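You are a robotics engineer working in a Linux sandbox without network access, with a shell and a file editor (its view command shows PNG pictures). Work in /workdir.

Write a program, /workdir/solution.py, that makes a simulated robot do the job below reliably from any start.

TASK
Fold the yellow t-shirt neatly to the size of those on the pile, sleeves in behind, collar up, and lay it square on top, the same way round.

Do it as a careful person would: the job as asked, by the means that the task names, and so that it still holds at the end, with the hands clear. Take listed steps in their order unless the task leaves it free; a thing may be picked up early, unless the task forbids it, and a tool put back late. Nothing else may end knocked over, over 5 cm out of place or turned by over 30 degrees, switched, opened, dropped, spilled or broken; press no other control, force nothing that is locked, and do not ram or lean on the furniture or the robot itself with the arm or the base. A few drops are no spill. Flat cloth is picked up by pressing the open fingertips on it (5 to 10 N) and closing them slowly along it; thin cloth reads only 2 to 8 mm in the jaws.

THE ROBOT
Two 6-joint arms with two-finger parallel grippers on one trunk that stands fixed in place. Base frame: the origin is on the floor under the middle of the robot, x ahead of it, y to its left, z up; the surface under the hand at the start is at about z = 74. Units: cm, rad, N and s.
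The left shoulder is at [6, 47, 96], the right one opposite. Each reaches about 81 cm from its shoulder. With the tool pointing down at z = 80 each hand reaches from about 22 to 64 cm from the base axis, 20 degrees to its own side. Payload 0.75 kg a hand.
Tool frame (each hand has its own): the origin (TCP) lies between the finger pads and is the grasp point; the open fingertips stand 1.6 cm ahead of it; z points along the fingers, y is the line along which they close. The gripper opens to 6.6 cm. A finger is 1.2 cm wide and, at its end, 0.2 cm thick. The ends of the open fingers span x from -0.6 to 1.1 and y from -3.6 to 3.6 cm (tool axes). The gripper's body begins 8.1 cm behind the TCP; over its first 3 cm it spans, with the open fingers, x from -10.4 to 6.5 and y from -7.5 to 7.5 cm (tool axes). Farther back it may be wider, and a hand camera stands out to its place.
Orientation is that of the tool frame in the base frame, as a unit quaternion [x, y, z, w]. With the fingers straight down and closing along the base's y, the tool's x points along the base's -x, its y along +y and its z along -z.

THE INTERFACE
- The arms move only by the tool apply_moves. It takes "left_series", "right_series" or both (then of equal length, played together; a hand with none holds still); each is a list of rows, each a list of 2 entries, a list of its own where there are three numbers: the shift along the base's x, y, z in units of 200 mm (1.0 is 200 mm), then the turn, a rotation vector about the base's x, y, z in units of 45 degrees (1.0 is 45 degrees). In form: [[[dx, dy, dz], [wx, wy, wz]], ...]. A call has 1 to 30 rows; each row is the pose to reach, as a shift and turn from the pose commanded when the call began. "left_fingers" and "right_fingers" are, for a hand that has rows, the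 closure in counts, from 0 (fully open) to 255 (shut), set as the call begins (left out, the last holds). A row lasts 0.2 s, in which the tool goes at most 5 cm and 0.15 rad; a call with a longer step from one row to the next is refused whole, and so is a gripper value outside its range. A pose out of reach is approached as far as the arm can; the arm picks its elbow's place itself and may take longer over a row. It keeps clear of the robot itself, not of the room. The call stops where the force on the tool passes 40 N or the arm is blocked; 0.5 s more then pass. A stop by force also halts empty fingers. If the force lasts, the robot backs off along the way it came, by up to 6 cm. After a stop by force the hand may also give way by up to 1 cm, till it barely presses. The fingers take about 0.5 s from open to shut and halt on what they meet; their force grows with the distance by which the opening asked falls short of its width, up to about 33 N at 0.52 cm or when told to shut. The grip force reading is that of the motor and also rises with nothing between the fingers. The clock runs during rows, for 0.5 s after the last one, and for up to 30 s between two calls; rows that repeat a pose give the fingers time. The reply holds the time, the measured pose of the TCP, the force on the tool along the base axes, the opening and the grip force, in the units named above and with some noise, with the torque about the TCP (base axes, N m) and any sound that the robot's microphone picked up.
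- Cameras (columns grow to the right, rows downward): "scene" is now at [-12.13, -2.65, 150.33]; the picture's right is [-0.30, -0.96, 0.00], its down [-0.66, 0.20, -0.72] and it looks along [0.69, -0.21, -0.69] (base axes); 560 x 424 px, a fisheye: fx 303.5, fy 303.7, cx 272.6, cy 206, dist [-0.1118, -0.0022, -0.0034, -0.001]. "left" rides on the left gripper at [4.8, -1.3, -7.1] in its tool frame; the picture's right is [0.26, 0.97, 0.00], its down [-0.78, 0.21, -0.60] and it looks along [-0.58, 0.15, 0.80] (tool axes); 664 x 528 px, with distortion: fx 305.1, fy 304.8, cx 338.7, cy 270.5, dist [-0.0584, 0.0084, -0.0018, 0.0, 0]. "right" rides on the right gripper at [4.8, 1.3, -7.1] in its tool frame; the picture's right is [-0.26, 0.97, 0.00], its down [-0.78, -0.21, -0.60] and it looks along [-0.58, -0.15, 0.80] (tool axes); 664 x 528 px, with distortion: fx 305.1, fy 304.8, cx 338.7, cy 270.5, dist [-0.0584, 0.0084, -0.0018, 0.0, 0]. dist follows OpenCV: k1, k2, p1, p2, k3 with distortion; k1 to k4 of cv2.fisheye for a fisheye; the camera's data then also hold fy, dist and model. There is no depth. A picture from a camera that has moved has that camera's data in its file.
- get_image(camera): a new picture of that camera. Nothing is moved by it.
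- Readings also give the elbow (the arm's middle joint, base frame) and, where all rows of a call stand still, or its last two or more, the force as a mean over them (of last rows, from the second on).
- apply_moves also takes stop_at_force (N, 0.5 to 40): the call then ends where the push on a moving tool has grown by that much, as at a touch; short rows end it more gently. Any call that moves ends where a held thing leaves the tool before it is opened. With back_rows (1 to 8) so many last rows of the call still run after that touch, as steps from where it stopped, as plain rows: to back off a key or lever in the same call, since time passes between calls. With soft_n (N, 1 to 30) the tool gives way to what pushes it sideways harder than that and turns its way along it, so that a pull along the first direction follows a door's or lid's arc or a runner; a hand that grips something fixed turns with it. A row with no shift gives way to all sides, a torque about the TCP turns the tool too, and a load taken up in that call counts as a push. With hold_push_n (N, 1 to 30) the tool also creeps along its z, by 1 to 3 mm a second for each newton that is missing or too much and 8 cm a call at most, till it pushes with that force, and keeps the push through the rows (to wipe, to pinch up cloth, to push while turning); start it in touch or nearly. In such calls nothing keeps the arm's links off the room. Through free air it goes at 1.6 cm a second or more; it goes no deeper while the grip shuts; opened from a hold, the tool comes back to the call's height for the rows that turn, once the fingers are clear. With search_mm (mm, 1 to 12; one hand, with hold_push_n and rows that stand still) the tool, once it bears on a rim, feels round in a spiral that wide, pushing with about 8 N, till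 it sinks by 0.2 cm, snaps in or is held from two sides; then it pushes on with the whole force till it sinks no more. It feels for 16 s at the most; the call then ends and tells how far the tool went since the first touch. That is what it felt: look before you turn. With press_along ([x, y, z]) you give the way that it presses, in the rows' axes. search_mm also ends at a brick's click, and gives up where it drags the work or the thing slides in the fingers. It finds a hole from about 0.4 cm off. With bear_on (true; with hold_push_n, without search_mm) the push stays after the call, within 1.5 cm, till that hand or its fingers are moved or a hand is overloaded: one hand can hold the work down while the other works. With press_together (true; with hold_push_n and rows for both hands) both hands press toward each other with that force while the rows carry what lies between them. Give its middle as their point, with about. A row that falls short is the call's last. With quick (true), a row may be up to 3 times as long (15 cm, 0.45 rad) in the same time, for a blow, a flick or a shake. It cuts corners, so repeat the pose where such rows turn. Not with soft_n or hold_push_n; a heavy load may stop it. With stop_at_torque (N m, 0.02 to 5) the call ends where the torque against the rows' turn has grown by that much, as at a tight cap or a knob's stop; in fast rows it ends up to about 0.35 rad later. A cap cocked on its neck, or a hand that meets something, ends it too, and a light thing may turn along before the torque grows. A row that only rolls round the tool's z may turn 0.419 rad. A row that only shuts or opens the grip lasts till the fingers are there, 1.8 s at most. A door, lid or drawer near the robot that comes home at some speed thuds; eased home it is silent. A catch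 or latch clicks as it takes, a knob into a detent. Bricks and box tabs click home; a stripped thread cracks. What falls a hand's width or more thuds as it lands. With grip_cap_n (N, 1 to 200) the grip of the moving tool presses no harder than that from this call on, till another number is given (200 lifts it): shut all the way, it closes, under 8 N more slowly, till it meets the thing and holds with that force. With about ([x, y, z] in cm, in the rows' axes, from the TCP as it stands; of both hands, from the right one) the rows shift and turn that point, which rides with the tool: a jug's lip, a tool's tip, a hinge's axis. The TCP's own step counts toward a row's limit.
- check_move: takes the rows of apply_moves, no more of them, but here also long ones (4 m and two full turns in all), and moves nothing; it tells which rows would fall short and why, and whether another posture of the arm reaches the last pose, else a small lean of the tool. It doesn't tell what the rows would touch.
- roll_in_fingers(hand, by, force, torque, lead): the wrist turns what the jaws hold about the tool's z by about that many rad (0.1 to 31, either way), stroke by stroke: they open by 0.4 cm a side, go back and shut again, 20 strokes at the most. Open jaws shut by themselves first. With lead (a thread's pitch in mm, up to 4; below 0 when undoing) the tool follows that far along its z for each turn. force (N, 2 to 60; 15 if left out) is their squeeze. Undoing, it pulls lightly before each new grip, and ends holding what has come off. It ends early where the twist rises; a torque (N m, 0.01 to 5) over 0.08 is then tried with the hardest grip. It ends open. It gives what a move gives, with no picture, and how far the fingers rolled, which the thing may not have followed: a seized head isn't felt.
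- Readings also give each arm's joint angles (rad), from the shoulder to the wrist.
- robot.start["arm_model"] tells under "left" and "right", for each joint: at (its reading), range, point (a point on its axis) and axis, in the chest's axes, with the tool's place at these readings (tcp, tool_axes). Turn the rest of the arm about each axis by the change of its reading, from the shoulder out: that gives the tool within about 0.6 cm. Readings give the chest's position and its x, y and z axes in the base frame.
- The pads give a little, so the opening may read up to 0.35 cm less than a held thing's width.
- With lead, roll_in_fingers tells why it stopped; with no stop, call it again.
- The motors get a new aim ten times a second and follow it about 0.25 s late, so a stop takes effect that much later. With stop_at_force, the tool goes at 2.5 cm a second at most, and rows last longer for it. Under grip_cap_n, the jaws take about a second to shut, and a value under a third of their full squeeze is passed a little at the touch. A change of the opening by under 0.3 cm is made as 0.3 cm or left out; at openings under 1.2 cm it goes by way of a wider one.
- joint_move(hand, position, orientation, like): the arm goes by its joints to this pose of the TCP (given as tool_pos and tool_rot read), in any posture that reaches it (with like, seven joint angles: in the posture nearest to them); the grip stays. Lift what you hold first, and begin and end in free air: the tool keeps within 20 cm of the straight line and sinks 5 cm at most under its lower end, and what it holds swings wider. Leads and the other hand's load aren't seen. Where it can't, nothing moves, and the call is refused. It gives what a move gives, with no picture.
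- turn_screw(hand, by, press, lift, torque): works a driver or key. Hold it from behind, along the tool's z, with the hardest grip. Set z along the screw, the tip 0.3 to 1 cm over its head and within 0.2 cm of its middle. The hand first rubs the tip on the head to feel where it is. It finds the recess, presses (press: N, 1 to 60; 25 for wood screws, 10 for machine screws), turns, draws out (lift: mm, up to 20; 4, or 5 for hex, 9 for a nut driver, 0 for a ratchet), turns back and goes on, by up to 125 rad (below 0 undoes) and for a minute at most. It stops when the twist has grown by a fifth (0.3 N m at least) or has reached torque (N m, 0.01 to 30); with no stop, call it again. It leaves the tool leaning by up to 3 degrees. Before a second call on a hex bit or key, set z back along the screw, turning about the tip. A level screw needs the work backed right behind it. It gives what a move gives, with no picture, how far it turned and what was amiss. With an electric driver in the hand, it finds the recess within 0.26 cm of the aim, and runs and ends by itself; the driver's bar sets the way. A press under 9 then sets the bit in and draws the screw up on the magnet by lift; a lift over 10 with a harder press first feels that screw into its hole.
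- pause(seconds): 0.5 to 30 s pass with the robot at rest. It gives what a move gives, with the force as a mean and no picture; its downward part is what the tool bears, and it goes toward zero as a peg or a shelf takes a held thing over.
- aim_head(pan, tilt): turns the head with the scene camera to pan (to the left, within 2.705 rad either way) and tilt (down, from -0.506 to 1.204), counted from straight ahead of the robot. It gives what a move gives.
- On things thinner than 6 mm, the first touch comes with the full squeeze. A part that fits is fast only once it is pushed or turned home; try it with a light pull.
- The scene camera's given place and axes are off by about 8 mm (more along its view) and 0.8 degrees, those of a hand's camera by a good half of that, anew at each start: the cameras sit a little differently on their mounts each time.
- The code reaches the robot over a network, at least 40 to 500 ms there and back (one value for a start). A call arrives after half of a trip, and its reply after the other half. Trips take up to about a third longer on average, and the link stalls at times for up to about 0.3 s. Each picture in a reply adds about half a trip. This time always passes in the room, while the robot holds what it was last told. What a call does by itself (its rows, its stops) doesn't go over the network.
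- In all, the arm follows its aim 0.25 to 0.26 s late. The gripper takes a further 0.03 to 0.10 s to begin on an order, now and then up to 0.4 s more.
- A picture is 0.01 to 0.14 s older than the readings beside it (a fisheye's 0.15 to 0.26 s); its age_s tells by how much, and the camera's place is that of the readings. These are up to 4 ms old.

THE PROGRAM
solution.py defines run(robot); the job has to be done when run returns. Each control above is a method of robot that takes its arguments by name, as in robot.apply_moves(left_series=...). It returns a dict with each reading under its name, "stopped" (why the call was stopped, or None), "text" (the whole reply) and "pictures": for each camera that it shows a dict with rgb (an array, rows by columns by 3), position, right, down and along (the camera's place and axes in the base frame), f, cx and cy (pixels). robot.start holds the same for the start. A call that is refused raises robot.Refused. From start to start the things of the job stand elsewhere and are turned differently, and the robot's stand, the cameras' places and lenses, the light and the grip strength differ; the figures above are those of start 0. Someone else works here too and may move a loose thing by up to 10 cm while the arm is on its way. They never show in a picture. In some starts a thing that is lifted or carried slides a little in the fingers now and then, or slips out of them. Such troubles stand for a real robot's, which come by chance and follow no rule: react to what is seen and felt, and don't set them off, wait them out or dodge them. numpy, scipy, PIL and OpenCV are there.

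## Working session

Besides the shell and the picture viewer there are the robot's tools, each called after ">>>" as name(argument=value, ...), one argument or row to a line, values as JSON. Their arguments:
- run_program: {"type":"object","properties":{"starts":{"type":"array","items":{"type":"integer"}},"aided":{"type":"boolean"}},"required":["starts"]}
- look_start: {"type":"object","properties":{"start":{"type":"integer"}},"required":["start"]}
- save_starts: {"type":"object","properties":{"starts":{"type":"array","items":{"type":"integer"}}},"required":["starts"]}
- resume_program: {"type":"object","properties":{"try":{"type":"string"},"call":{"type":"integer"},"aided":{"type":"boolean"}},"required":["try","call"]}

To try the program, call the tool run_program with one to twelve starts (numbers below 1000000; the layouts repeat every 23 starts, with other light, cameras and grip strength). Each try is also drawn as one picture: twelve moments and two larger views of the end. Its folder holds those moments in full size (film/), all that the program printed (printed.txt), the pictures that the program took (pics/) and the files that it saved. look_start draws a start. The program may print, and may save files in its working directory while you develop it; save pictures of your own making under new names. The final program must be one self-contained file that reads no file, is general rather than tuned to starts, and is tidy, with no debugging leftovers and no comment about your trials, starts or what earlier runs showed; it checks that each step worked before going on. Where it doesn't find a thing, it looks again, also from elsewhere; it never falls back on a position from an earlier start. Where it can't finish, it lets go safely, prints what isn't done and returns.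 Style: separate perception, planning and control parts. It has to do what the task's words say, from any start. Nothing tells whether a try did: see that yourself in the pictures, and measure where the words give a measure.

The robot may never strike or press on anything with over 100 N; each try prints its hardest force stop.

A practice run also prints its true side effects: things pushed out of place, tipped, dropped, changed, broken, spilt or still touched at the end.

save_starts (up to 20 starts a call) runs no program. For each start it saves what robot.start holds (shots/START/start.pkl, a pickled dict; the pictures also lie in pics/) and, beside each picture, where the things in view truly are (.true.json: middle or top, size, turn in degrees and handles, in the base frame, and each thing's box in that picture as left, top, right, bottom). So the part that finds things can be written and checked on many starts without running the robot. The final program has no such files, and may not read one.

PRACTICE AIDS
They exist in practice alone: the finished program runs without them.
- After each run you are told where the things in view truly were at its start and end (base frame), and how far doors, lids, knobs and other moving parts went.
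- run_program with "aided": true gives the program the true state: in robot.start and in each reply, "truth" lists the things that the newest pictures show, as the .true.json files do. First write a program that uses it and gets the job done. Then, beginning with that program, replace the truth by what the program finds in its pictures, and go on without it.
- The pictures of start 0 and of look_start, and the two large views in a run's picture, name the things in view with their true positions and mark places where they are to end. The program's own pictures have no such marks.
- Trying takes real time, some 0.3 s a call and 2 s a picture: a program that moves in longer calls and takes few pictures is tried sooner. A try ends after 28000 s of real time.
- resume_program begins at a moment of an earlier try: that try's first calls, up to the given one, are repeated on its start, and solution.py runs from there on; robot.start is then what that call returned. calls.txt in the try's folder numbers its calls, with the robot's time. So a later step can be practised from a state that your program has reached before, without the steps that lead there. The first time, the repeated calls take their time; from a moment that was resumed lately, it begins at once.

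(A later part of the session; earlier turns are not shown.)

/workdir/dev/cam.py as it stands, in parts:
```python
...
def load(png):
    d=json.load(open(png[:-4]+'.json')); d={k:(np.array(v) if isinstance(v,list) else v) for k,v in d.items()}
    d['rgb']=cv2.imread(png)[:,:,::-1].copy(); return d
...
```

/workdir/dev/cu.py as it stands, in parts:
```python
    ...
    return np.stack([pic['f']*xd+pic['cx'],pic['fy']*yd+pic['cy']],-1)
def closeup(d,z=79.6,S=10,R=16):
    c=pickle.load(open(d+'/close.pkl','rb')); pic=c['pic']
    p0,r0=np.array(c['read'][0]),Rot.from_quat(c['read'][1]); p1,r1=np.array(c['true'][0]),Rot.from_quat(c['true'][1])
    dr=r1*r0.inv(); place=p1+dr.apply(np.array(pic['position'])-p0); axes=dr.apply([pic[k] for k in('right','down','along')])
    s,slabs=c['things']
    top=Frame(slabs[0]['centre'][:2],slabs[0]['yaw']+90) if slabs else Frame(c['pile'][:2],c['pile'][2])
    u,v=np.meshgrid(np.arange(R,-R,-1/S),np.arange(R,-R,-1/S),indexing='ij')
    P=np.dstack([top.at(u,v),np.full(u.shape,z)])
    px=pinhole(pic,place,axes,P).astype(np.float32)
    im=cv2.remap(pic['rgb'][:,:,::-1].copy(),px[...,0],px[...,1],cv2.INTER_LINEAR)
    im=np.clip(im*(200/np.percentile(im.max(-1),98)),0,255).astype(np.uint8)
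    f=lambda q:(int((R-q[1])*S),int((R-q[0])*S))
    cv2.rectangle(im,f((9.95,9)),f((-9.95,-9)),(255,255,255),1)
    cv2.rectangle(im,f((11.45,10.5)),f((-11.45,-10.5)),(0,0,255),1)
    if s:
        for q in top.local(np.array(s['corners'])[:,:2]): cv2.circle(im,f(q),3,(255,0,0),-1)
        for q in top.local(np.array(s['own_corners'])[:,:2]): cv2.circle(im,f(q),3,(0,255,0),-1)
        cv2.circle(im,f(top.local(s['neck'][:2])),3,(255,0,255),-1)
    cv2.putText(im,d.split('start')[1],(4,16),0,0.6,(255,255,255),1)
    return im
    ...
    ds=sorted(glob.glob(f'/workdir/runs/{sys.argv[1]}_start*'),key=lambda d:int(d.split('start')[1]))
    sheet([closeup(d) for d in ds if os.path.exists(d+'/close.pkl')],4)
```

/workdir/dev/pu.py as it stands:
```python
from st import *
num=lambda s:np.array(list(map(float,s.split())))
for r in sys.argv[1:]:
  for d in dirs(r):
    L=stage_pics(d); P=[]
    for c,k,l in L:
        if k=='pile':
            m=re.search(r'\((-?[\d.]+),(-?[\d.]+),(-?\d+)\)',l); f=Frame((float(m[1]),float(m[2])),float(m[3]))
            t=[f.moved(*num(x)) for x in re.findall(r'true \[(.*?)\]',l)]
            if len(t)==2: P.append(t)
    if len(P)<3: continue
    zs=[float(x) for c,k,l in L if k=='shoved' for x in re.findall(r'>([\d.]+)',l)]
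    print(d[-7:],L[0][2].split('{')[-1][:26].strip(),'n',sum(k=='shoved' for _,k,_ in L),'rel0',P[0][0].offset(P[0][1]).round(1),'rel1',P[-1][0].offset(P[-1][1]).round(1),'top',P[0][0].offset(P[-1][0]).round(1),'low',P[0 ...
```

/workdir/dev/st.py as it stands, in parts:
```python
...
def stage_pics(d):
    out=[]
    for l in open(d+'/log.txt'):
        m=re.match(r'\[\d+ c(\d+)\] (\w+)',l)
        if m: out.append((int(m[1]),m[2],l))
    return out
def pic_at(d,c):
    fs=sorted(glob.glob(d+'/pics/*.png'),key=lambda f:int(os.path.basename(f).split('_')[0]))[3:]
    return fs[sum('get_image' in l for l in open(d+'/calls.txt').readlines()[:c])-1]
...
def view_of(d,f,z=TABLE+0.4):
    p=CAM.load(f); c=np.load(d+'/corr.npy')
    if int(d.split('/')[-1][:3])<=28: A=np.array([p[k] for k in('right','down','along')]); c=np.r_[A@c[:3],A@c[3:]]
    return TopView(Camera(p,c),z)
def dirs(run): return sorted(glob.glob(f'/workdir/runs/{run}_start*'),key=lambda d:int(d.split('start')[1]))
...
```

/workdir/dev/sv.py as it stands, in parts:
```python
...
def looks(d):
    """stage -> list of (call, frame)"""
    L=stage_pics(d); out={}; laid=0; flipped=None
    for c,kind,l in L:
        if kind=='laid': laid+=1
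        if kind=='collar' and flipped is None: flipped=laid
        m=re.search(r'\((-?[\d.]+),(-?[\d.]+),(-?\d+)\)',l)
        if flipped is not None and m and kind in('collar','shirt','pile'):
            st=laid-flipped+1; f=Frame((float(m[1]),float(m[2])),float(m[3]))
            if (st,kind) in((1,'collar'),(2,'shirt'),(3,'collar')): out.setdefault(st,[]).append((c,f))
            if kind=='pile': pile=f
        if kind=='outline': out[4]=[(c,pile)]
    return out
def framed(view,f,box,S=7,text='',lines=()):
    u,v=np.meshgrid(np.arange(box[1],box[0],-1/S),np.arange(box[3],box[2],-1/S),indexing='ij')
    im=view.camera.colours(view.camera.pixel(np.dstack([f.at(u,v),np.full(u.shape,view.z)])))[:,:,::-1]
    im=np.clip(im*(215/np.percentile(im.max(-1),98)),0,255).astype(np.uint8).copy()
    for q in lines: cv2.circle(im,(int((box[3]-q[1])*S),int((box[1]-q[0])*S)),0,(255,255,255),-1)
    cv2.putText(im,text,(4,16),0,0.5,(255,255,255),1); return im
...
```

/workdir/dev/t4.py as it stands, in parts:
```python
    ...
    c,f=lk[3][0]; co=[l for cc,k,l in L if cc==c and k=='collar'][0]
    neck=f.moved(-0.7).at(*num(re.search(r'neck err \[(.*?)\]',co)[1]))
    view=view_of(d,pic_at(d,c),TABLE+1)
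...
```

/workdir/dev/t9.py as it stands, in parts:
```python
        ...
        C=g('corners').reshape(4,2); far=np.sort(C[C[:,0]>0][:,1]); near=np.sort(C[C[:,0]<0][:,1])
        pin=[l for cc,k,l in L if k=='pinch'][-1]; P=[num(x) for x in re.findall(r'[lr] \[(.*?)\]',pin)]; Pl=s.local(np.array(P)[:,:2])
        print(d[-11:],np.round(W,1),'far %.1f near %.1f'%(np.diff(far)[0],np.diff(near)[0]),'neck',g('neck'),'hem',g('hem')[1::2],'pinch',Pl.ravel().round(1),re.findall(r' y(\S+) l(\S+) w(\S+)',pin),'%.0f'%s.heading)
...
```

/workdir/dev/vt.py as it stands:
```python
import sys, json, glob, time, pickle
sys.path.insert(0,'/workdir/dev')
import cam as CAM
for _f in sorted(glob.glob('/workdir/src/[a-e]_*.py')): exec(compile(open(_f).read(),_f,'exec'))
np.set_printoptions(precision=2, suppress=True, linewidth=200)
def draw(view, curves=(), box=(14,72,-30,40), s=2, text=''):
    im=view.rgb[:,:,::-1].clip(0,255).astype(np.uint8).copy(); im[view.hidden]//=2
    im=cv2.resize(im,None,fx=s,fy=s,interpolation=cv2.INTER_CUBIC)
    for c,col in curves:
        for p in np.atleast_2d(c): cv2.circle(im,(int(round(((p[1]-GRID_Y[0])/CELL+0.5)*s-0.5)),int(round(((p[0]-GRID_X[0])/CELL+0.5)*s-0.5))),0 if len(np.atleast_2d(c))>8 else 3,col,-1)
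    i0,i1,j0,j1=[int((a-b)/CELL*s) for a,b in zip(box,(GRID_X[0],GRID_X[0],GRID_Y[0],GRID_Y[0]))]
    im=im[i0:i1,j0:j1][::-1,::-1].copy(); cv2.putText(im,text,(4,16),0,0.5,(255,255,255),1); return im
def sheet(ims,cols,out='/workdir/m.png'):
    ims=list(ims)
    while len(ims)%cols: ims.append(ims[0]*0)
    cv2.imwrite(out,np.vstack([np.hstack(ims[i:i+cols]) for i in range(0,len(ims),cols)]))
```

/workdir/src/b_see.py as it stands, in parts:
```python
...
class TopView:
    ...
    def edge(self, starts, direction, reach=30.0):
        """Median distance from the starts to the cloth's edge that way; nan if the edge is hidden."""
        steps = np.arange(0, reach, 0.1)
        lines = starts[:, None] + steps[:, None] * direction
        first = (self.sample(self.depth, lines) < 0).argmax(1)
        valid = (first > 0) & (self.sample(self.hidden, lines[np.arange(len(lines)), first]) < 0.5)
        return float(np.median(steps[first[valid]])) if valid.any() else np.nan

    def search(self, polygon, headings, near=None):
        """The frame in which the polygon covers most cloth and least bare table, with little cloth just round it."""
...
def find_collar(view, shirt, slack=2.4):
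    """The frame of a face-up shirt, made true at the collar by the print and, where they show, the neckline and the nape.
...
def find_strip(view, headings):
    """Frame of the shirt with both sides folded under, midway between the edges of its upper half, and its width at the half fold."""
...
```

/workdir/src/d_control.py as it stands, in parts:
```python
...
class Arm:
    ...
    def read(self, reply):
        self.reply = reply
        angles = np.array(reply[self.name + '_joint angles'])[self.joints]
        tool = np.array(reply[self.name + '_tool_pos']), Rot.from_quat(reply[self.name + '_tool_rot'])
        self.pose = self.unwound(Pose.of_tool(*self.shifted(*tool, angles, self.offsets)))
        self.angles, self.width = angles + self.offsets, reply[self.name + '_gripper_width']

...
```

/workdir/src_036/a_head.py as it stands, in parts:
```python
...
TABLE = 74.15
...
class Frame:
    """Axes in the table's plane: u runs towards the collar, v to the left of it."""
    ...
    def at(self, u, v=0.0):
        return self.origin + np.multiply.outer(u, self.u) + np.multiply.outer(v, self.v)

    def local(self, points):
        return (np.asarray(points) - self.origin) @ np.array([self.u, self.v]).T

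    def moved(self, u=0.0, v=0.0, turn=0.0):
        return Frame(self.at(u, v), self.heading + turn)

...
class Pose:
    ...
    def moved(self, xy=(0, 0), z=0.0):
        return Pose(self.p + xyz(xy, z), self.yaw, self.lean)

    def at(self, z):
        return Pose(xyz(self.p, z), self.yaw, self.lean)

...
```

```bash
cd /workdir; for s in 11 18 22 20 9 8 6 19 12 0 13 15; do echo "== $s"; grep -h "before\|pulled\|\] packet\|END\|Trace\|Trouble" runs/037_start$s/log.txt | sed 's/centre \[[^]]*\]//; s/  */ /g' | cut -c1-170; done; cat runs/037_start22/log.txt | cut -c1-230 | tail -32
```

```text
== 11
[235 c138] before neck [ 9.4 -1.8] corners [ 8.2 8.6 -9.2 7.6 -9.7 -7.6 8. -10.4] hem [ 6. 2.5 3.6 -5.8] top 81.8
[244 c142] pulled 0.9 0.37
[249 c146] packet neck [10. 0.1] corners [ 7.8 9.8 -9.1 8. -9. -7.2 8.5 -10.3] hem [ 6.3 2.6 3.6 -5.8] top 82.9 pile moved [-0.2 0.2 -0.5]
[321 c189] END neck [9.9 0. ] corners [ 7.7 9.6 -9.6 7.7 -9. -7.5 8.1 -10.4] top 82.8
== 18
[180 c98] before neck [ 9.5 -0.6] corners [ 8.5 8.2 -7.9 6.6 -8.1 -5.8 5.1 -11.4] hem [ 8. 3.8 5.3 -10.6] top 82.9
[184 c100] packet neck [ 9.5 -0.6] corners [ 8.5 8.2 -7.9 6.6 -8.1 -5.8 5.1 -11.4] hem [ 8. 3.8 5.3 -10.6] top 82.9 pile moved [ 0.3 -0.2 -0.6]
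[217 c121] END neck [ 9.6 -0.9] corners [ 8.6 8.1 -7.9 6.4 -7.4 -6.7 8.9 -8. ] top 82.9
== 22
[155 c85] Traceback ^^^^^^^^^^^^^^^^^^^^^^^^^^^^^^^^
 raise Trouble('the cloth could not be pinched up and held')
<run_path>.Trouble: the cloth could not be pinched up and held
== 20
[171 c101] before neck [9.4 1.3] corners [ 8.7 8.1 -8.1 7.6 -7.8 -6.9 9.2 -6.4] hem [ 9.8 4.8 9.4 -4.3] top 82.1
[175 c103] packet neck [9.4 1.3] corners [ 8.7 8.1 -8.1 7.6 -7.8 -6.9 9.2 -6.4] hem [ 9.8 4.8 9.4 -4.3] top 82.1 pile moved [ 0.1 -0.3 -1.3]
[207 c125] END neck [9.3 0.7] corners [ 8.8 7.6 -8.1 7.3 -8. -7.2 9.1 -7. ] top 82.1
== 9
[188 c97] before neck [9.8 0.3] corners [ 6.3 11.1 -9.9 7.4 -9.4 -7.8 10.2 -7. ] hem [ 5.5 4.4 5.4 -5.8] top 81.4
[192 c99] packet neck [9.8 0.3] corners [ 6.3 11.1 -9.9 7.4 -9.4 -7.8 10.2 -7. ] hem [ 5.5 4.4 5.4 -5.8] top 81.4 pile moved [ 0.4 -0.2 -0.3]
[226 c118] END neck [ 9.3 -1.3] corners [-10. 7.1 -10.6 -8.1 9.2 -8.5 6.2 9.6] top 81.3
== 8
[160 c89] before neck [9.1 0. ] corners [ 8.9 8.2 -7.2 7.2 -7.4 -7.1 10.1 -7.3] hem [ 9.4 4. 10.1 -6.7] top 82.6
[164 c91] packet neck [9.1 0. ] corners [ 8.9 8.2 -7.2 7.2 -7.4 -7.1 10.1 -7.3] hem [ 9.4 4. 10.1 -6.7] top 82.6 pile moved [ 0.3 -0.2 -0.7]
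[183 c103] END neck [ 9.1 -0.5] corners [ 9.2 7.5 -7. 6.9 -7.4 -7.3 9.9 -7.9] top 82.6
== 6
[190 c90] before neck [9.2 2.1] corners [ 7. 10.5 -9.8 7.2 -9.5 -7.6 8.6 -7.2] hem [ 6.3 5.2 5.8 -6. ] top 81.8
[200 c94] pulled -1.2 0.51
[207 c98] packet neck [9.7 0.7] corners [-8.3 7.6 -8.9 -8.1 8.8 -8.2 7.7 9.4] hem [ 6.8 5.1 6.3 -6.8] top 82.1 pile moved [0.3 0.1 0.2]
[230 c110] END neck [9.8 0.7] corners [-9.4 6.4 -8.9 -8.3 9. -8.3 7.5 9.4] top 82.0
== 19
[195 c113] before neck [7.9 0.5] corners [ 6.6 9.1 -9.6 7. -7.5 -8.4 7.5 -10.2] hem [ 7.6 1.3 8.1 -8.9] top 82.1
[199 c115] packet neck [7.9 0.5] corners [ 6.6 9.1 -9.6 7. -7.5 -8.4 7.5 -10.2] hem [ 7.6 1.3 8.1 -8.9] top 82.1 pile moved [ 0.3 0.1 -0.6]
[232 c136] END neck [ 8. -0.1] corners [ 6.5 8.7 -9.5 6.7 -7.7 -8.8 7.4 -10.9] top 82.0
== 12
[182 c100] before neck [8.4 1.4] corners [ 6.5 10.3 -10.4 6.4 -9.3 -6.9 7.6 -8.8] hem [ 6.1 2.3 5. -3.3] top 81.8
[191 c104] pulled -0.5 0.38
[197 c108] packet neck [8.7 0.8] corners [ 6.6 9.9 -9.9 6.2 -9.1 -7. 8.4 -8.6] hem [ 6.2 2.3 5.7 -3.3] top 81.8 pile moved [-0.1 -0.1 -0.7]
[230 c129] END neck [8.7 0.6] corners [ 6.3 9.5 -9.9 6.3 -9.4 -7. 8.2 -9. ] top 81.7
== 0
[214 c100] before neck [8.3 1.5] corners [ 6.4 10.4 -9.4 7.1 -8. -7.2 7.2 -9.2] hem [ 7.5 1.1 7.3 -4.5] top 82.3
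[224 c104] pulled -0.6 0.38
[231 c108] packet neck [8.5 1.5] corners [ 6.6 10.3 -9.2 6.9 -7.5 -7.5 8.3 -8. ] hem [ 7.6 1.2 7.6 -4.5] top 82.3 pile moved [ 0.3 -0.3 -1. ]
[273 c130] END neck [8.6 1.2] corners [ 6.3 10. -9.3 6.8 -7.8 -7.7 8.3 -8.3] top 82.3
== 13
[173 c100] before neck [8.8 3. ] corners [ 5.6 12.7 -10.8 9.9 -10. -8.2 8.6 -7.7] hem [ 5. 4.1 3.3 -6.1] top 81.7
[182 c104] pulled -2.1 0.38
[187 c108] packet neck [9. 1.8] corners [-10.3 9.5 -10. -8.3 8.5 -8.8 6.1 11.5] hem [ 5. 4.2 3.3 -6.3] top 81.5 pile moved [ 0.8 -0.9 -1. ]
[206 c120] END neck [9.7 0.8] corners [-10.2 7.7 -10.2 -10.4 9. -10. 6.7 9.5] top 81.4
== 15
[184 c108] before neck [ 8.6 -0.1] corners [ 8.2 8.4 -8.5 7.2 -7.5 -7.9 8.2 -10.3] hem [ 8.1 6.1 8.2 -6.9] top 82.1
[188 c110] packet neck [ 8.6 -0.1] corners [ 8.2 8.4 -8.5 7.2 -7.5 -7.9 8.2 -10.3] hem [ 8.1 6.1 8.2 -6.9] top 82.1 pile moved [0.3 0. 0.5]
[219 c131] END neck [ 8.6 -0.7] corners [ -8.8 6.9 -7.5 -8.2 8.1 -10.7 8.4 7.6] top 81.9
[87 c47] STOP stopped in row 3 (left hand): the force on the tool passed its limit at 52 N (the readings are from after the stop) (hand on the robot's body); the co l [23.8 14.1 72.3] e[0. 0. 0.] y-40 l3 w3.28 | r [47.7 -7.2 74.4]
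[89 c48] pinch l [23.9 14.1 71. ] e[0. 0. 0.] y-41 l3 w0.0 | r [47.7 -7.2 74.5] e[0.  0.1 0.2] y134 l1 w0.35
[92 c50] spread ['left']
[93 c51] STOP stopped in row 1 (left hand): the force on the tool passed its limit at 40 N (the readings are from after the stop) (hand on the robot's body); the co l [23.  14.7 71.3] e[0. 0. 0.] y-35 l6 w4.33 | r [47.4 -7.  74.5]
[96 c53] spread ('left', 'right')
[96 c53] picked FirstSide False 5.19 5.19
[99 c55] shirt (27.8,24.1,129) share 0.73 neck err [0. 1.] top 76.4 hem [-38.2  11.1 -38.1 -14.1]
[99 c55] collar (27.5,24.0,135) neck err [-0.1  0.8]
[99 c55] corner [-38.4  15. ]
[108 c59] pinch l [24.5 14.6 72.6] e[0. 0. 0.] y-50 l10 w0.0 | r [44.  -7.7 74.3] e[0. 0. 0.] y130 l1 w0.62
[111 c61] spread ['left']
[117 c64] pinch l [24.4 14.  72.6] e[0. 0. 0.] y-50 l12 w0.0 | r [44.  -7.7 74.3] e[-0. -0. -0.] y130 l0 w0.35
[119 c66] spread ['left']
[125 c69] pinch l [24.4 13.1 72.6] e[0. 0. 0.] y-50 l11 w0.0 | r [44.  -7.7 74.3] e[-0. -0. -0.] y130 l0 w0.35
[128 c71] spread ['left']
[133 c74] pinch l [24.4 12.2 73. ] e[0. 0. 0.] y-50 l11 w0.0 | r [44.  -7.7 74.3] e[-0. -0. -0.] y130 l0 w0.35
[136 c76] spread ['left']
[140 c79] spread ('left', 'right')
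[140 c79] picked FirstSide False 5.23 5.15
[144 c81] shirt (21.6,19.5,140) share 0.67 neck err [-2.6 -1.4] top 76.4 hem [-37.7  10.5 -38.1 -14.3]
[144 c81] collar (21.1,19.1,141) neck err [-2.7 -1.9]
[144 c81] corner [-38.9  15. ]
[148 c82] STOP left hand : row 11 (row 11: the arm would meet the robot's body; short by 2.3 cm and 0.017 rad) l [19.2  9.9 83.2] e[0. 0. 0.] y-37 l11 w5.23 | r [43.7 -9.2 80.8] e[0. 0. 0.] y143 l1 w5.15
[151 c84] shirt (21.6,19.5,140) share 0.67 neck err [-2.6 -1.4] top 76.4 hem [-37.7  10.5 -38.1 -14.3]
[151 c84] collar (21.3,19.3,140) neck err [-2.7 -1.7]
[151 c84] corner [-38.9  15. ]
[155 c85] STOP left hand : row 11 (row 11: the arm would meet the robot's body; short by 2.1 cm and 0.017 rad) l [18.9 10.1 83.2] e[0. 0. 0.] y-37 l11 w5.23 | r [43.6 -9.3 80.7] e[0. 0. 0.] y143 l1 w5.15
[155 c85] Traceback ^^^^^^^^^^^^^^^^^^^^^^^^^^^^^^^^
  File "solution.py", line 935, in fold
    raise Trouble('the cloth could not be pinched up and held')
<run_path>.Trouble: the cloth could not be pinched up and held
```

```bash
cd /workdir/dev; python3 - <<'E'
s=open('cu.py').read()
s=s.replace("def closeup(d,z=79.6,S=10,R=16):\n    c=pickle.load(open(d+'/close.pkl','rb'))","def closeup(d,z=79.6,S=8,R=15,name='close'):\n    c=pickle.load(open(d+f'/{name}.pkl','rb'))")
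s=s.replace("    sheet([closeup(d) for d in ds if os.path.exists(d+'/close.pkl')],4)","    sheet([closeup(d,name=n) for d in ds for n in (sys.argv[2:] or ['close']) if os.path.exists(d+f'/{n}.pkl')],6)")
open('cu.py','w').write(s)
E
python3 cu.py 037 before close
```

```text
(no output)
```

View /workdir/m.png

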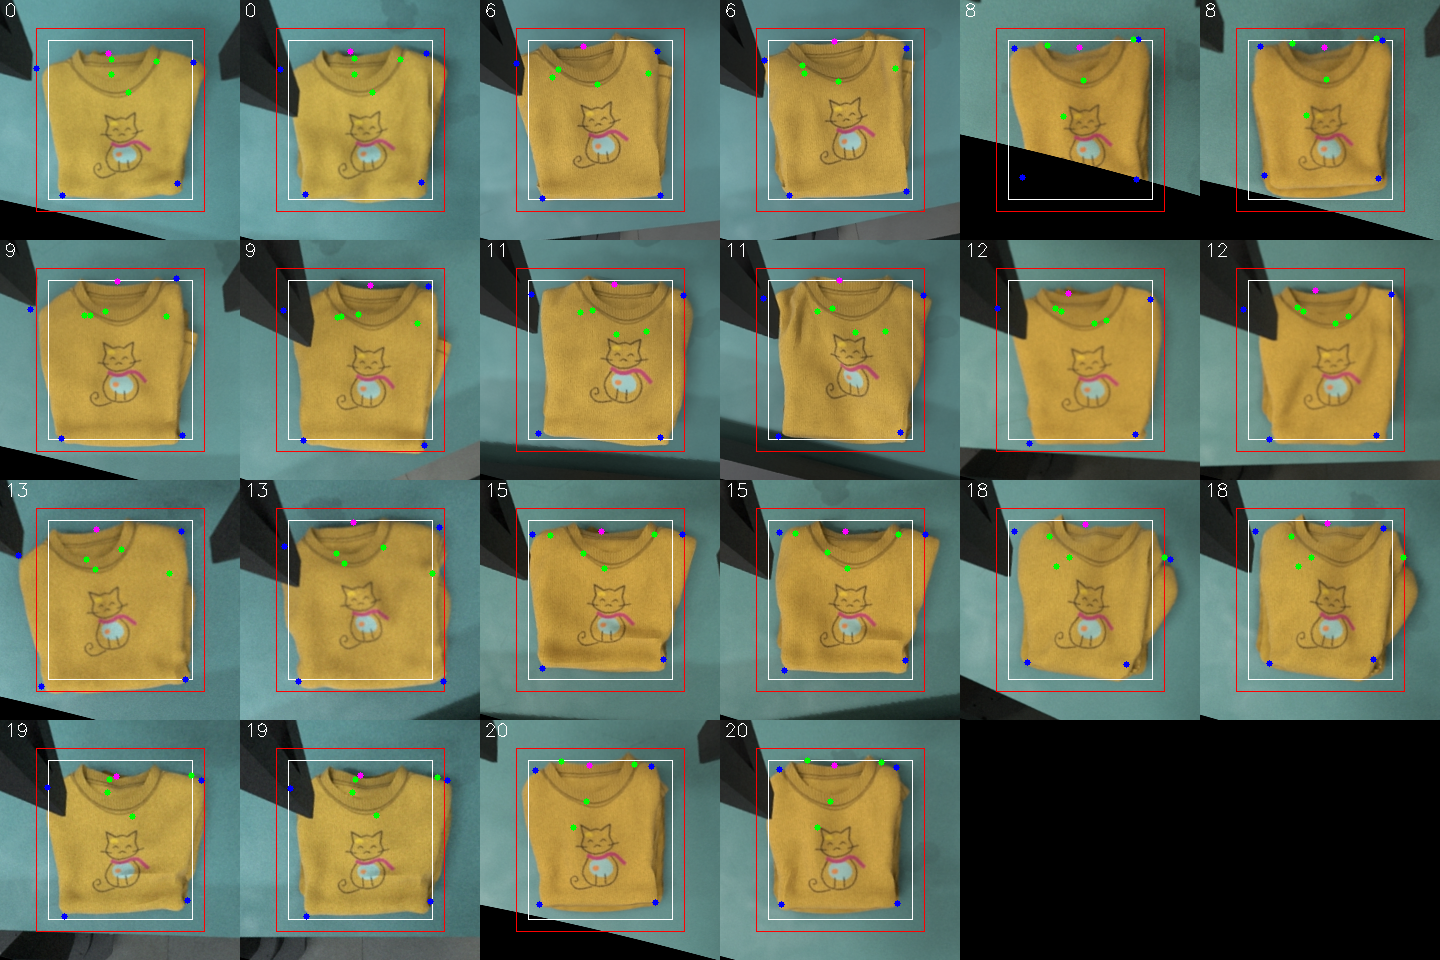

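```bash
cd /workdir; sed -n 1,22p runs/037_start22/log.txt | cut -c1-200; cd dev; python3 - <<'E'
from sv import *
ims=[]
for d in ['/workdir/runs/037_start%d'%s for s in (22,0,8,18,11,19)]:
    c,f=looks(d)[1][0]; v=view_of(d,pic_at(d,c),TABLE)
    ims.append(draw(v,[(f.at(np.array([-4.7,-35]),np.array([8.6,6.6])),(0,0,255)),(np.c_[np.full(30,25),np.linspace(-20,45,30)],(255,255,255))],box=(14,70,-20,48),s=1.5,text=d[-2:]))
sheet(ims,3)
E
```

```text
[0 c0] variant 2 {'V': 2, 'HALF_FOLD': 19.5, 'CREASE_AT_HEM': 7.4}
[13 c9] calibrated 8 [ 0.2 -0.1  0.9  0.3  0.2 -0.3] [-0.3 -0.2  0.6  0.8 -1.8  0. ] [ 1.2  0.1  0.  -2.6 -0.4  0. ]
[17 c11] calibration error [-0.1  0.1  0.1  0.  -0.2  0.1 -0.3  0.1] raw [-0.8  0.8 -0.5  0.7 -1.   0.6 -1.3  0.6]
[19 c13] shirt (69.3,-11.1,-0) share 1.00 neck err [-0.  0.] top 74.8 hem [-39.1 -15.2 -39.3  15. ]
[19 c13] corner [-39.5  14.9]
[19 c13] corner [-39.4 -15. ]
[19 c13] pile (48.7,-47.3,13) true [ 0.4 -0.5 -0.6] true [ 1.  -0.8 -2.6]
[28 c17] pinch l [31.1  2.1 74. ] e[0. 0. 0.] y-91 l0 w0.23 | r [ 31.  -24.   74.2] e[0. 0. 0.] y89 l0 w0.23
[30 c18] picked TurnOver True 0.23 0.23
[48 c25] laid True l [63.4  4.8 75.3] e[-0.2  0.1 -0.7] y-140 l36 w0.23 | r [ 43.3 -12.3  75.8] e[-0.1 -0.  -0.1] y40 l0 w0.23
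[55 c29] shirt (30.3,23.8,129) share 0.92 neck err [-0.1  0.8] top 75.8 hem [-37.6  14.3 -38.2 -14.3]
[55 c29] collar (30.0,23.8,124) neck err [-0.3  0.5]
[55 c29] corner [-38.5  14.1]
[64 c33] pinch l [25.  15.4 72.8] e[0. 0. 0.] y-46 l0 w0.0 | r [47.7 -7.3 74.2] e[0. 0. 0.] y134 l1 w0.43
[67 c35] spread ['left']
[68 c36] STOP stopped in row 3 (left hand): the force on the tool passed its limit at 43 N (the readings are from after the stop) (hand on the robot's body); the co l [24.  15.2 73.7] e[0. 0. 0.] y-42
[70 c37] STOP stopped in row 4 (left hand): the force on the tool passed its limit at 40 N (the readings are from after the stop) (hand on the robot's body); the co l [24.1 15.1 73.5] e[0. 0. 0.] y-43
[72 c38] pinch l [24.2 15.  71.9] e[0. 0. 0.] y-43 l2 w0.0 | r [47.7 -7.3 74.3] e[0.  0.  0.1] y134 l1 w0.35
[75 c40] spread ['left']
[77 c41] STOP stopped in row 4 (left hand): the force on the tool passed its limit at 47 N (the readings are from after the stop) (hand on the robot's body); the co l [23.8 14.6 73.3] e[0. 0. 0.] y-43
[78 c42] STOP stopped in row 3 (left hand): the force on the tool passed its limit at 44 N (the readings are from after the stop) (hand on the robot's body); the co l [23.9 14.5 73.3] e[0. 0. 0.] y-42
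[81 c43] pinch l [24.1 14.5 71.7] e[0. 0. 0.] y-43 l2 w0.0 | r [47.7 -7.2 74.4] e[-0.   0.1  0.1] y134 l1 w0.35
```

View /workdir/m.png

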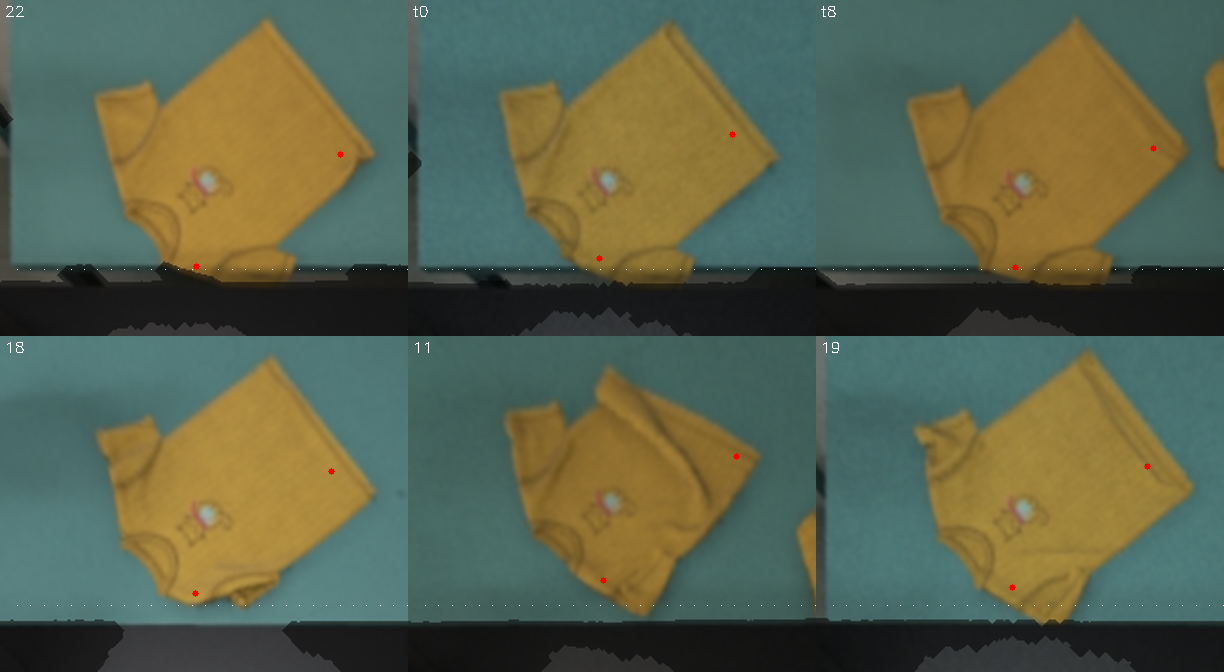

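```bash
cd /workdir; sed -n 3,32p runs/037_start11/log.txt | cut -c1-210; for s in 18 20 8 19 0 15 11 9 6 12 13; do echo -n "$s "; grep -h "picked OntoPile" -B4 runs/037_start$s/log.txt | grep "pinch\|width" | sed 's/e\[[^]]*\]//g; s/\[[0-9]* c[0-9]*\]//' | tr '\n' ' '; echo; done; cd dev; python3 sv.py 037 11 3 4.5 | cut -c1-170; python3 pu.py 037
```

```text
[14 c11] calibration error [ 0.2 -0.1  0.2 -0.1  0.3 -0.1  0.4 -0.2] raw [-0.2 -0.1  0.1  0.2  0.3 -0.3  0.9 -0.6]
[16 c13] shirt (58.9,13.3,-2) share 1.00 neck err [-0.2  0.1] top 74.8 hem [-39.5 -14.8 -39.4  15.2]
[16 c13] corner [-39.2  14.9]
[16 c13] corner [-39.2 -14.9]
[24 c17] pinch l [30.9 25.8 74.3] e[0. 0. 0.] y-92 l0 w0.56 | r [30.1  2.8 74.4] e[0. 0. 0.] y88 l0 w0.71
[25 c18] picked DrawOut True 0.31 0.28
[26 c19] laid True l [34.3 25.7 75.3] e[-0.2  0.1 -0.2] y-92 l0 w0.31 | r [34.5  2.5 75.5] e[-0.2 -0.1 -0.1] y88 l0 w0.28
[32 c23] shirt (57.4,12.7,-4) share 0.95 neck err [-0.2  0.1] top 77.1 hem [-31.1 -15.2 -32.4  14.7]
[32 c23] corner [-32.7  14.5]
[32 c23] corner [-31.5 -14.7]
[32 c23] pile (31.4,-26.1,12) true [-0.1  0.1 -0.1] true [ 0.5 -0.2 -3.1]
[40 c27] pinch l [26.7 27.5 74.2] e[0. 0. 0.] y-94 l0 w0.15 | r [26.5  1.9 74.4] e[0. 0. 0.] y86 l0 w0.25
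[43 c29] spread ['left']
[47 c32] pinch l [27.5 27.2 74.2] e[0. 0. 0.] y-94 l0 w0.43 | r [26.5  1.9 74.4] e[ 0.  0. -0.] y86 l0 w0.25
[49 c33] picked TurnOver True 0.31 0.25
[64 c40] laid True l [63.4  5.5 75.7] e[-0.2  0.1 -0.3] y-140 l35 w0.28 | r [ 43.1 -11.7  75.9] e[-0.2 -0.  -0.1] y40 l0 w0.25
[71 c44] shirt (23.8,20.9,151) share 0.52 neck err [-6.5 -6.3] top 76.9 hem [-37.8  15.2 -37.2 -13.4]
[71 c44] collar (32.9,24.4,129) neck err [-0.6  0.8]
[71 c44] corner [-38.8  15.1]
[80 c48] pinch l [29.2 15.5 74.4] e[0. 0. 0.] y-38 l8 w0.59 | r [51.5 -2.3 74.5] e[0. 0. 0.] y146 l18 w0.28
[82 c50] spread ['right']
[87 c53] pinch l [29.3 15.5 74.4] e[ 0.1 -0.1  0. ] y-38 l8 w0.56 | r [51.4 -1.6 74.5] e[0. 0. 0.] y146 l18 w0.25
[89 c55] spread ['right']
[94 c58] pinch l [29.3 15.4 74.4] e[ 0.1 -0.1  0. ] y-38 l8 w0.56 | r [50.9 -0.9 74.5] e[0. 0. 0.] y146 l18 w0.31
[95 c59] picked FirstSide True 0.53 0.31
[114 c68] laid True l [56.4 23.6 75.1] e[-0.1  0.1 -0.2] y-163 l0 w0.53 | r [30.2 15.2 75.3] e[ 0.1 -0.3 -0.1] y17 l24 w0.28
[124 c73] shirt (63.1,17.4,10) share 0.54 neck err [-1.7  0.4] top 77.7 hem [-37.5   2.4 -37.5 -12. ]
[124 c73] collar (63.0,17.8,20) neck err [-1.6  0.4]
[124 c73] corner [-35.3 -15.1]
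[133 c77] pinch l [60.1  8.6 74.9] e[0. 0. 0.] y11 l42 w0.4 | r [32.8  5.3 74.4] e[0. 0. 0.] y191 l6 w0.59
18  width 13.6  pinch l [43.6 17.  75. ]  y-76 l35 w0.5 | r [44.8  9.3 75. ]  y95 l45 w0.65 
20  width 14.3  pinch l [44.9 17.8 74.9]  y-78 l35 w0.9 | r [46.4  9.7 74.6]  y92 l48 w0.56 
8  width 13.9  pinch l [43.7 16.9 75.1]  y-76 l35 w0.62 | r [45.7  9.1 75. ]  y94 l45 w0.82 
19  width 15.7  pinch l [43.7 15.9 74.9]  y-75 l35 w0.55 | r [45.4  8.1 75. ]  y95 l43 w0.69 
0  width 15.2  pinch l [43.8 16.2 74.8]  y-83 l35 w0.54 | r [44.8  8.1 74.5]  y97 l43 w0.62 
15  width 15.6  pinch l [42.9 16.2 74.8]  y-76 l34 w0.61 | r [44.8  8.3 74.7]  y99 l43 w0.54 
11  width 15.6  pinch l [42.9 17.2 75. ]  y-77 l35 w0.74 | r [44.4  7.8 75.2]  y102 l41 w0.53 
9  width 15.6  pinch l [42.1 16.8 74.8]  y-76 l35 w0.8 | r [44.2  7.5 75.1]  y100 l41 w0.56 
6  width 15.0  pinch l [43.6 17.8 75.1]  y-77 l36 w0.64 | r [45.7  8.7 74.7]  y93 l43 w0.74 
12  width 14.3  pinch l [41.8 16.1 74.8]  y-77 l36 w0.65 | r [43.7  7.8 74.8]  y102 l41 w0.9 
13  width 17.8  pinch l [41.3 16.8 74.7]  y-73 l35 w0.63 | r [44.3  7.9 75.1]  y97 l40 w0.89 
   0 [8.6 8.4 8.1 7.6 7.4 7.  6.6 6.2] [8.1 8.3 8.  8.  7.6 7.5 7.5 7.3] len 38.5
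   6 [7.2 7.2 7.2 7.5 7.6 7.7 7.9 7.7] [7.2 7.2 7.  7.2 7.4 7.6 7.6 7.9] len 38.2
   8 [6.8 6.8 6.8 6.9 7.1 7.  7.  7. ] [6.7 6.8 6.8 6.8 7.  7.1 7.2 7.1] len 38.2
   9 [8.3 8.3 7.8 7.7 7.7 7.4 7.  6.2] [8.4 8.2 8.1 7.9 7.8 7.7 7.6 7.4] len 36.9
  11 [8.2 8.1 7.8 7.8 8.  8.1 7.8 7.2] [7.8 8.1 8.1 7.7 7.6 7.6 7.5 0.8] len 35.0
  12 [8.  7.7 7.3 7.2 7.3 7.4 7.2 6.7] [7.7 7.6 7.4 7.2 6.9 6.9 6.9 6.7] len 38.4
  13 [10.  10.1  9.5  9.   9.   8.6  8.1  7.5] [10.2  9.9  9.1  9.2  8.7  8.3  8.3  7.9] len 38.3
  15 [8.6 8.3 7.6 7.6 7.9 7.8 7.7 7.4] [8.5 8.3 8.2 7.9 7.6 7.4 7.6 7.6] len 37.4
  18 [7.1 7.  6.7 6.8 7.  7.  6.9 6.5] [7.1 7.  6.8 6.7 6.8 7.1 7.4 7.8] len 37.8
  19 [8.6 8.4 8.1 7.9 8.  7.8 7.6 7.5] [8.5 8.4 8.1 7.9 7.7 7.6 7.6 7.8] len 38.1
  20 [7.1 7.1 6.9 7.1 7.5 7.7 7.8 7.5] [7.  7.1 7.  7.  7.1 6.9 6.8 7.2] len 38.0
_start0 'V': 9, 'HALF_FOLD': 17.5, n 4 rel0 [ 0.6 -0.6 -3. ] rel1 [0.6 1.8 3. ] top [0.4 0.5 2.7] low [0.1 3.  8.7] z []
_start6 'V': 6, 'HALF_FOLD': 19.5, n 2 rel0 [ 0.5 -0.7 -3. ] rel1 [0.7 0.8 1. ] top [-1.1 -0.  -5.2] low [-0.9  1.4 -1.2] z []
_start8 'V': 5, 'HALF_FOLD': 17.5, n 2 rel0 [ 0.6 -0.4 -3. ] rel1 [0.7 1.  2. ] top [-0.6 -1.2 -5.5] low [-0.4  0.1 -0.5] z []
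_start9 'V': 4, 'HALF_FOLD': 19.5, n 4 rel0 [-0.  -0.8 -2. ] rel1 [ 0.6 -1.  -1. ] top [-5.  13.8 27.3] low [-4.5 13.9 28.3] z []
start11 'V': 0, 'HALF_FOLD': 19.5, n 7 rel0 [ 0.6 -0.3 -3. ] rel1 [ 1.4  1.  -1. ] top [ 0.3 -7.1  1.2] low [ 1.3 -5.7  3.2] z []
start12 'V': 8, 'HALF_FOLD': 19.5, n 4 rel0 [ 0.6 -0.6 -3. ] rel1 [0.8 1.2 2. ] top [ 0.4  0.3 -3. ] low [0.5 2.1 2. ] z []
start13 'V': 10, 'HALF_FOLD': 19.5 n 2 rel0 [ 0.4 -0.7 -3. ] rel1 [ 0.5 -1.4 -2. ] top [-0.8 13.4  4.9] low [-1.2 12.7  5.9] z []
start15 'V': 11, 'HALF_FOLD': 17.5 n 4 rel0 [ 0.3 -0.9 -2. ] rel1 [ 0.6  0.9 -1. ] top [ 0.6 -0.1  5.9] low [0.8 1.7 6.9] z []
start18 'V': 1, 'HALF_FOLD': 17.5, n 4 rel0 [ 0.6 -0.2 -3. ] rel1 [ 0.7  1.2 -1. ] top [ 0.6 -0.   1.3] low [0.6 1.4 3.3] z []
start19 'V': 7, 'HALF_FOLD': 17.5, n 5 rel0 [ 0.5 -0.6 -3. ] rel1 [0.5 0.9 2. ] top [-0.6  0.7  4. ] low [-0.8  2.2  9. ] z []
start20 'V': 3, 'HALF_FOLD': 17.5, n 4 rel0 [ 0.5 -0.7 -2. ] rel1 [0.6 1.1 1. ] top [-0.8  1.7  3.7] low [-0.9  3.5  6.7] z []
```

View /workdir/m.png

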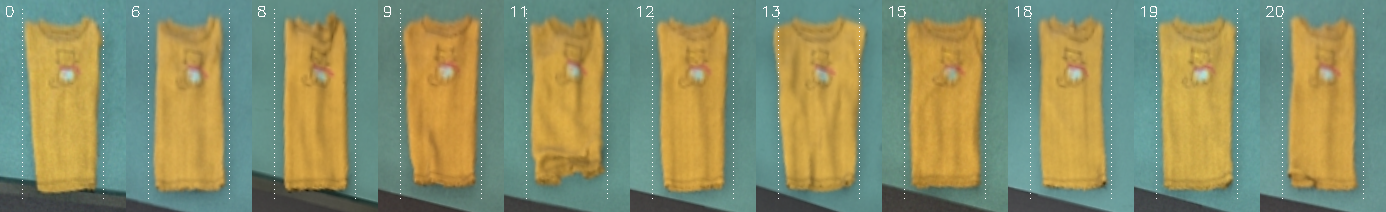

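```bash
cd /workdir/dev; cat > t6.py <<'E'
from sv import *
num=lambda s:np.array(list(map(float,s.split())))
fr=lambda l:(lambda m:Frame((float(m[1]),float(m[2])),float(m[3])))(re.search(r'\((-?[\d.]+),(-?[\d.]+),(-?\d+)\)',l))
ims=[]
for r in sys.argv[1:]:
  for d in dirs(r):
    lk=looks(d); L=stage_pics(d)
    if 2 not in lk or 3 not in lk: continue
    def state(k):
        c=lk[k][-1 if k<3 else 0][0]; l=[l for cc,kk,l in L if cc==c and kk=='shirt'][0]; f=fr(l)
        neck=f.moved(-0.7).at(*num(re.search(r'neck err \[(.*?)\]',l)[1]))
        end=min(cc for cc,kk,l in L if cc>c and kk=='picked'); pins=[l for cc,kk,l in L if c<cc<=end and kk=='pinch']
        return c,f,neck,[num(x)[:2] for x in re.findall(r'[lr] \[(.*?)\]',pins[-1])],len(pins)
    c1,f1,n1,p1,k1=state(1); col1=lk[1][-1][1]
    c,f,neck,p2,_=state(2); view=view_of(d,pic_at(d,c)); col=find_collar(view,f); T=Frame(neck,f.heading)
    left=[view.edge(T.at(u+np.linspace(-1,1,5)),T.v) for u in(-4,-12)]
    c3,g,neck3,_,_=state(3); v3=view_of(d,pic_at(d,c3),TABLE+1); s,w=find_strip(v3,[g.heading]); S=Frame(neck3,s.heading)
    print(d[-11:],'pinch1',Frame(n1,col1.heading).local(p1[0]).round(1),k1,'left edge',np.round(left,1),'collar err %.1f'%T.local(col.origin)[1],'pinch2',T.local(p2[0]).round(1),'| strip L,R',np.round([v3.edge(S.at(-4+np.linspace(-1,1,5)),k*s.v) for k in(1,-1)],1),round(w,1))
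    ims.append(framed(view,T,(-24,4,-26,12),5,d.split('start')[1],[(0,0),*T.local(np.array(p2[:1]))]))
sheet(ims,6)
E
python3 t6.py 034 037 >/tmp/o; python3 t6.py 037 >/dev/null; cat /tmp/o
```

```text
/034_start4 pinch1 [-3.6  7.8] 1 left edge [8.1 7.4] collar err 0.2 pinch2 [-3.6 -9.2] | strip L,R [7.7 8.2] 15.4
/034_start7 pinch1 [-3.8  8.1] 1 left edge [8.5 7.8] collar err -0.1 pinch2 [-3.5 -8.8] | strip L,R [8.1 8. ] 14.7
/034_start8 pinch1 [-4.1  8.4] 1 left edge [6.8 5.7] collar err -0.3 pinch2 [ -3.2 -10.3] | strip L,R [7.2 9.9] 15.8
/034_start9 pinch1 [-3.5  7. ] 2 left edge [7.4 6.7] collar err 0.3 pinch2 [-3.4 -9.6] | strip L,R [7.8 9.2] 15.9
034_start15 pinch1 [-4.1  6.3] 2 left edge [6.4 5.5] collar err -0.2 pinch2 [ -2.7 -10.8] | strip L,R [7.5 8.8] 14.9
034_start16 pinch1 [-3.8  7.4] 1 left edge [7.5 6.9] collar err -0.4 pinch2 [-3.6 -9.2] | strip L,R [7.4 8.9] 15.4
034_start17 pinch1 [-3.7  7.5] 1 left edge [6.5 5.5] collar err -0.4 pinch2 [ -3.4 -10.2] | strip L,R [7.1 9.9] 15.7
034_start20 pinch1 [-4.   7.5] 1 left edge [7.4 7. ] collar err 0.3 pinch2 [-3.3 -9. ] | strip L,R [7.3 7.8] 14.2
034_start21 pinch1 [-4.1  7.2] 1 left edge [8.2 5.4] collar err -0.3 pinch2 [-3.2 -8.4] | strip L,R [9.5 7.4] 14.6
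034_start22 pinch1 [-5.1  6.9] 3 left edge [3.3 3.1] collar err -0.1 pinch2 [ -3.2 -13.2] | strip L,R [ 4.1 12.2] 15.2
/037_start0 pinch1 [-3.4  7.8] 1 left edge [8.7 7.8] collar err 0.2 pinch2 [-3.6 -8.5] | strip L,R [8.7 8.2] 15.0
/037_start6 pinch1 [-3.6  7.6] 1 left edge [6.7 6.7] collar err -0.8 pinch2 [-3.8 -9.1] | strip L,R [7.2 7.3] 15.0
/037_start8 pinch1 [-3.2  8.3] 1 left edge [6.7 6.3] collar err -0.1 pinch2 [-3.6 -7.9] | strip L,R [7.1 6.4] 13.9
/037_start9 pinch1 [-3.6  8.3] 1 left edge [9.7 8.4] collar err 0.6 pinch2 [-3.6 -8.4] | strip L,R [9.9 6.8] 15.5
037_start11 pinch1 [-3.4  7.7] 3 left edge [8.1 5.8] collar err -0.1 pinch2 [-2.1 -8.5] | strip L,R [10.   6.3] 15.6
037_start12 pinch1 [-3.8  7.1] 1 left edge [7.7 6.9] collar err -0.1 pinch2 [-3.3 -8.7] | strip L,R [7.3 8.1] 14.3
037_start13 pinch1 [-3.9  8. ] 1 left edge [9.4 7.7] collar err -0.4 pinch2 [ -4. -10.] | strip L,R [ 9.5 10.7] 17.7
037_start15 pinch1 [-3.7  8.2] 1 left edge [8.6 7.8] collar err -0.2 pinch2 [-3.9 -8.9] | strip L,R [9.1 7.9] 15.5
037_start18 pinch1 [-3.6  8.4] 1 left edge [7.1 6. ] collar err 0.1 pinch2 [-3.5 -7.8] | strip L,R [7.4 6.7] 13.7
037_start19 pinch1 [-3.7  8.3] 1 left edge [8.4 7.2] collar err -0.3 pinch2 [-3.6 -8.8] | strip L,R [8.7 8.2] 15.6
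037_start20 pinch1 [-3.5  7.8] 1 left edge [7.1 6.7] collar err -0.5 pinch2 [-3.3 -8.3] | strip L,R [6.7 7.5] 14.4
```

View /workdir/m.png

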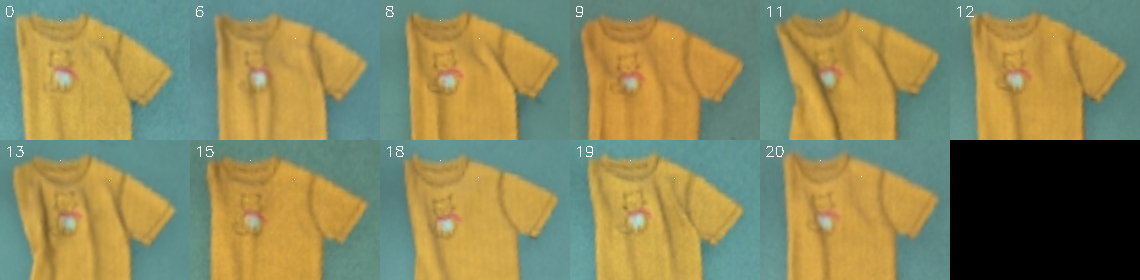

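```bash
cd /workdir; ls runs/037_start11/film; sed -n 36,46p runs/037_start11/calls.txt | cut -c1-160; cd dev; python3 - <<'E'
from sv import *
d='/workdir/runs/037_start11'
ims=[draw(view_of(d,pic_at(d,c)),box=(14,72,-20,48),s=1.6,text=str(c)) for c in (13,23,25,44)]
sheet(ims,4)
E
```

```text
00_0s.png
01_16s.png
02_43s.png
03_71s.png
04_99s.png
05_137s.png
06_177s.png
07_208s.png
08_263s.png
09_284s.png
10_318s.png
11_325s.png
36 55.8 s apply_moves
37 58.0 s apply_moves
38 60.7 s apply_moves
39 63.1 s apply_moves
40 64.5 s apply_moves
41 65.8 s apply_moves
42 67.5 s apply_moves
43 71.3 s apply_moves
44 71.4 s get_image
45 76.1 s apply_moves
46 76.2 s get_image
```

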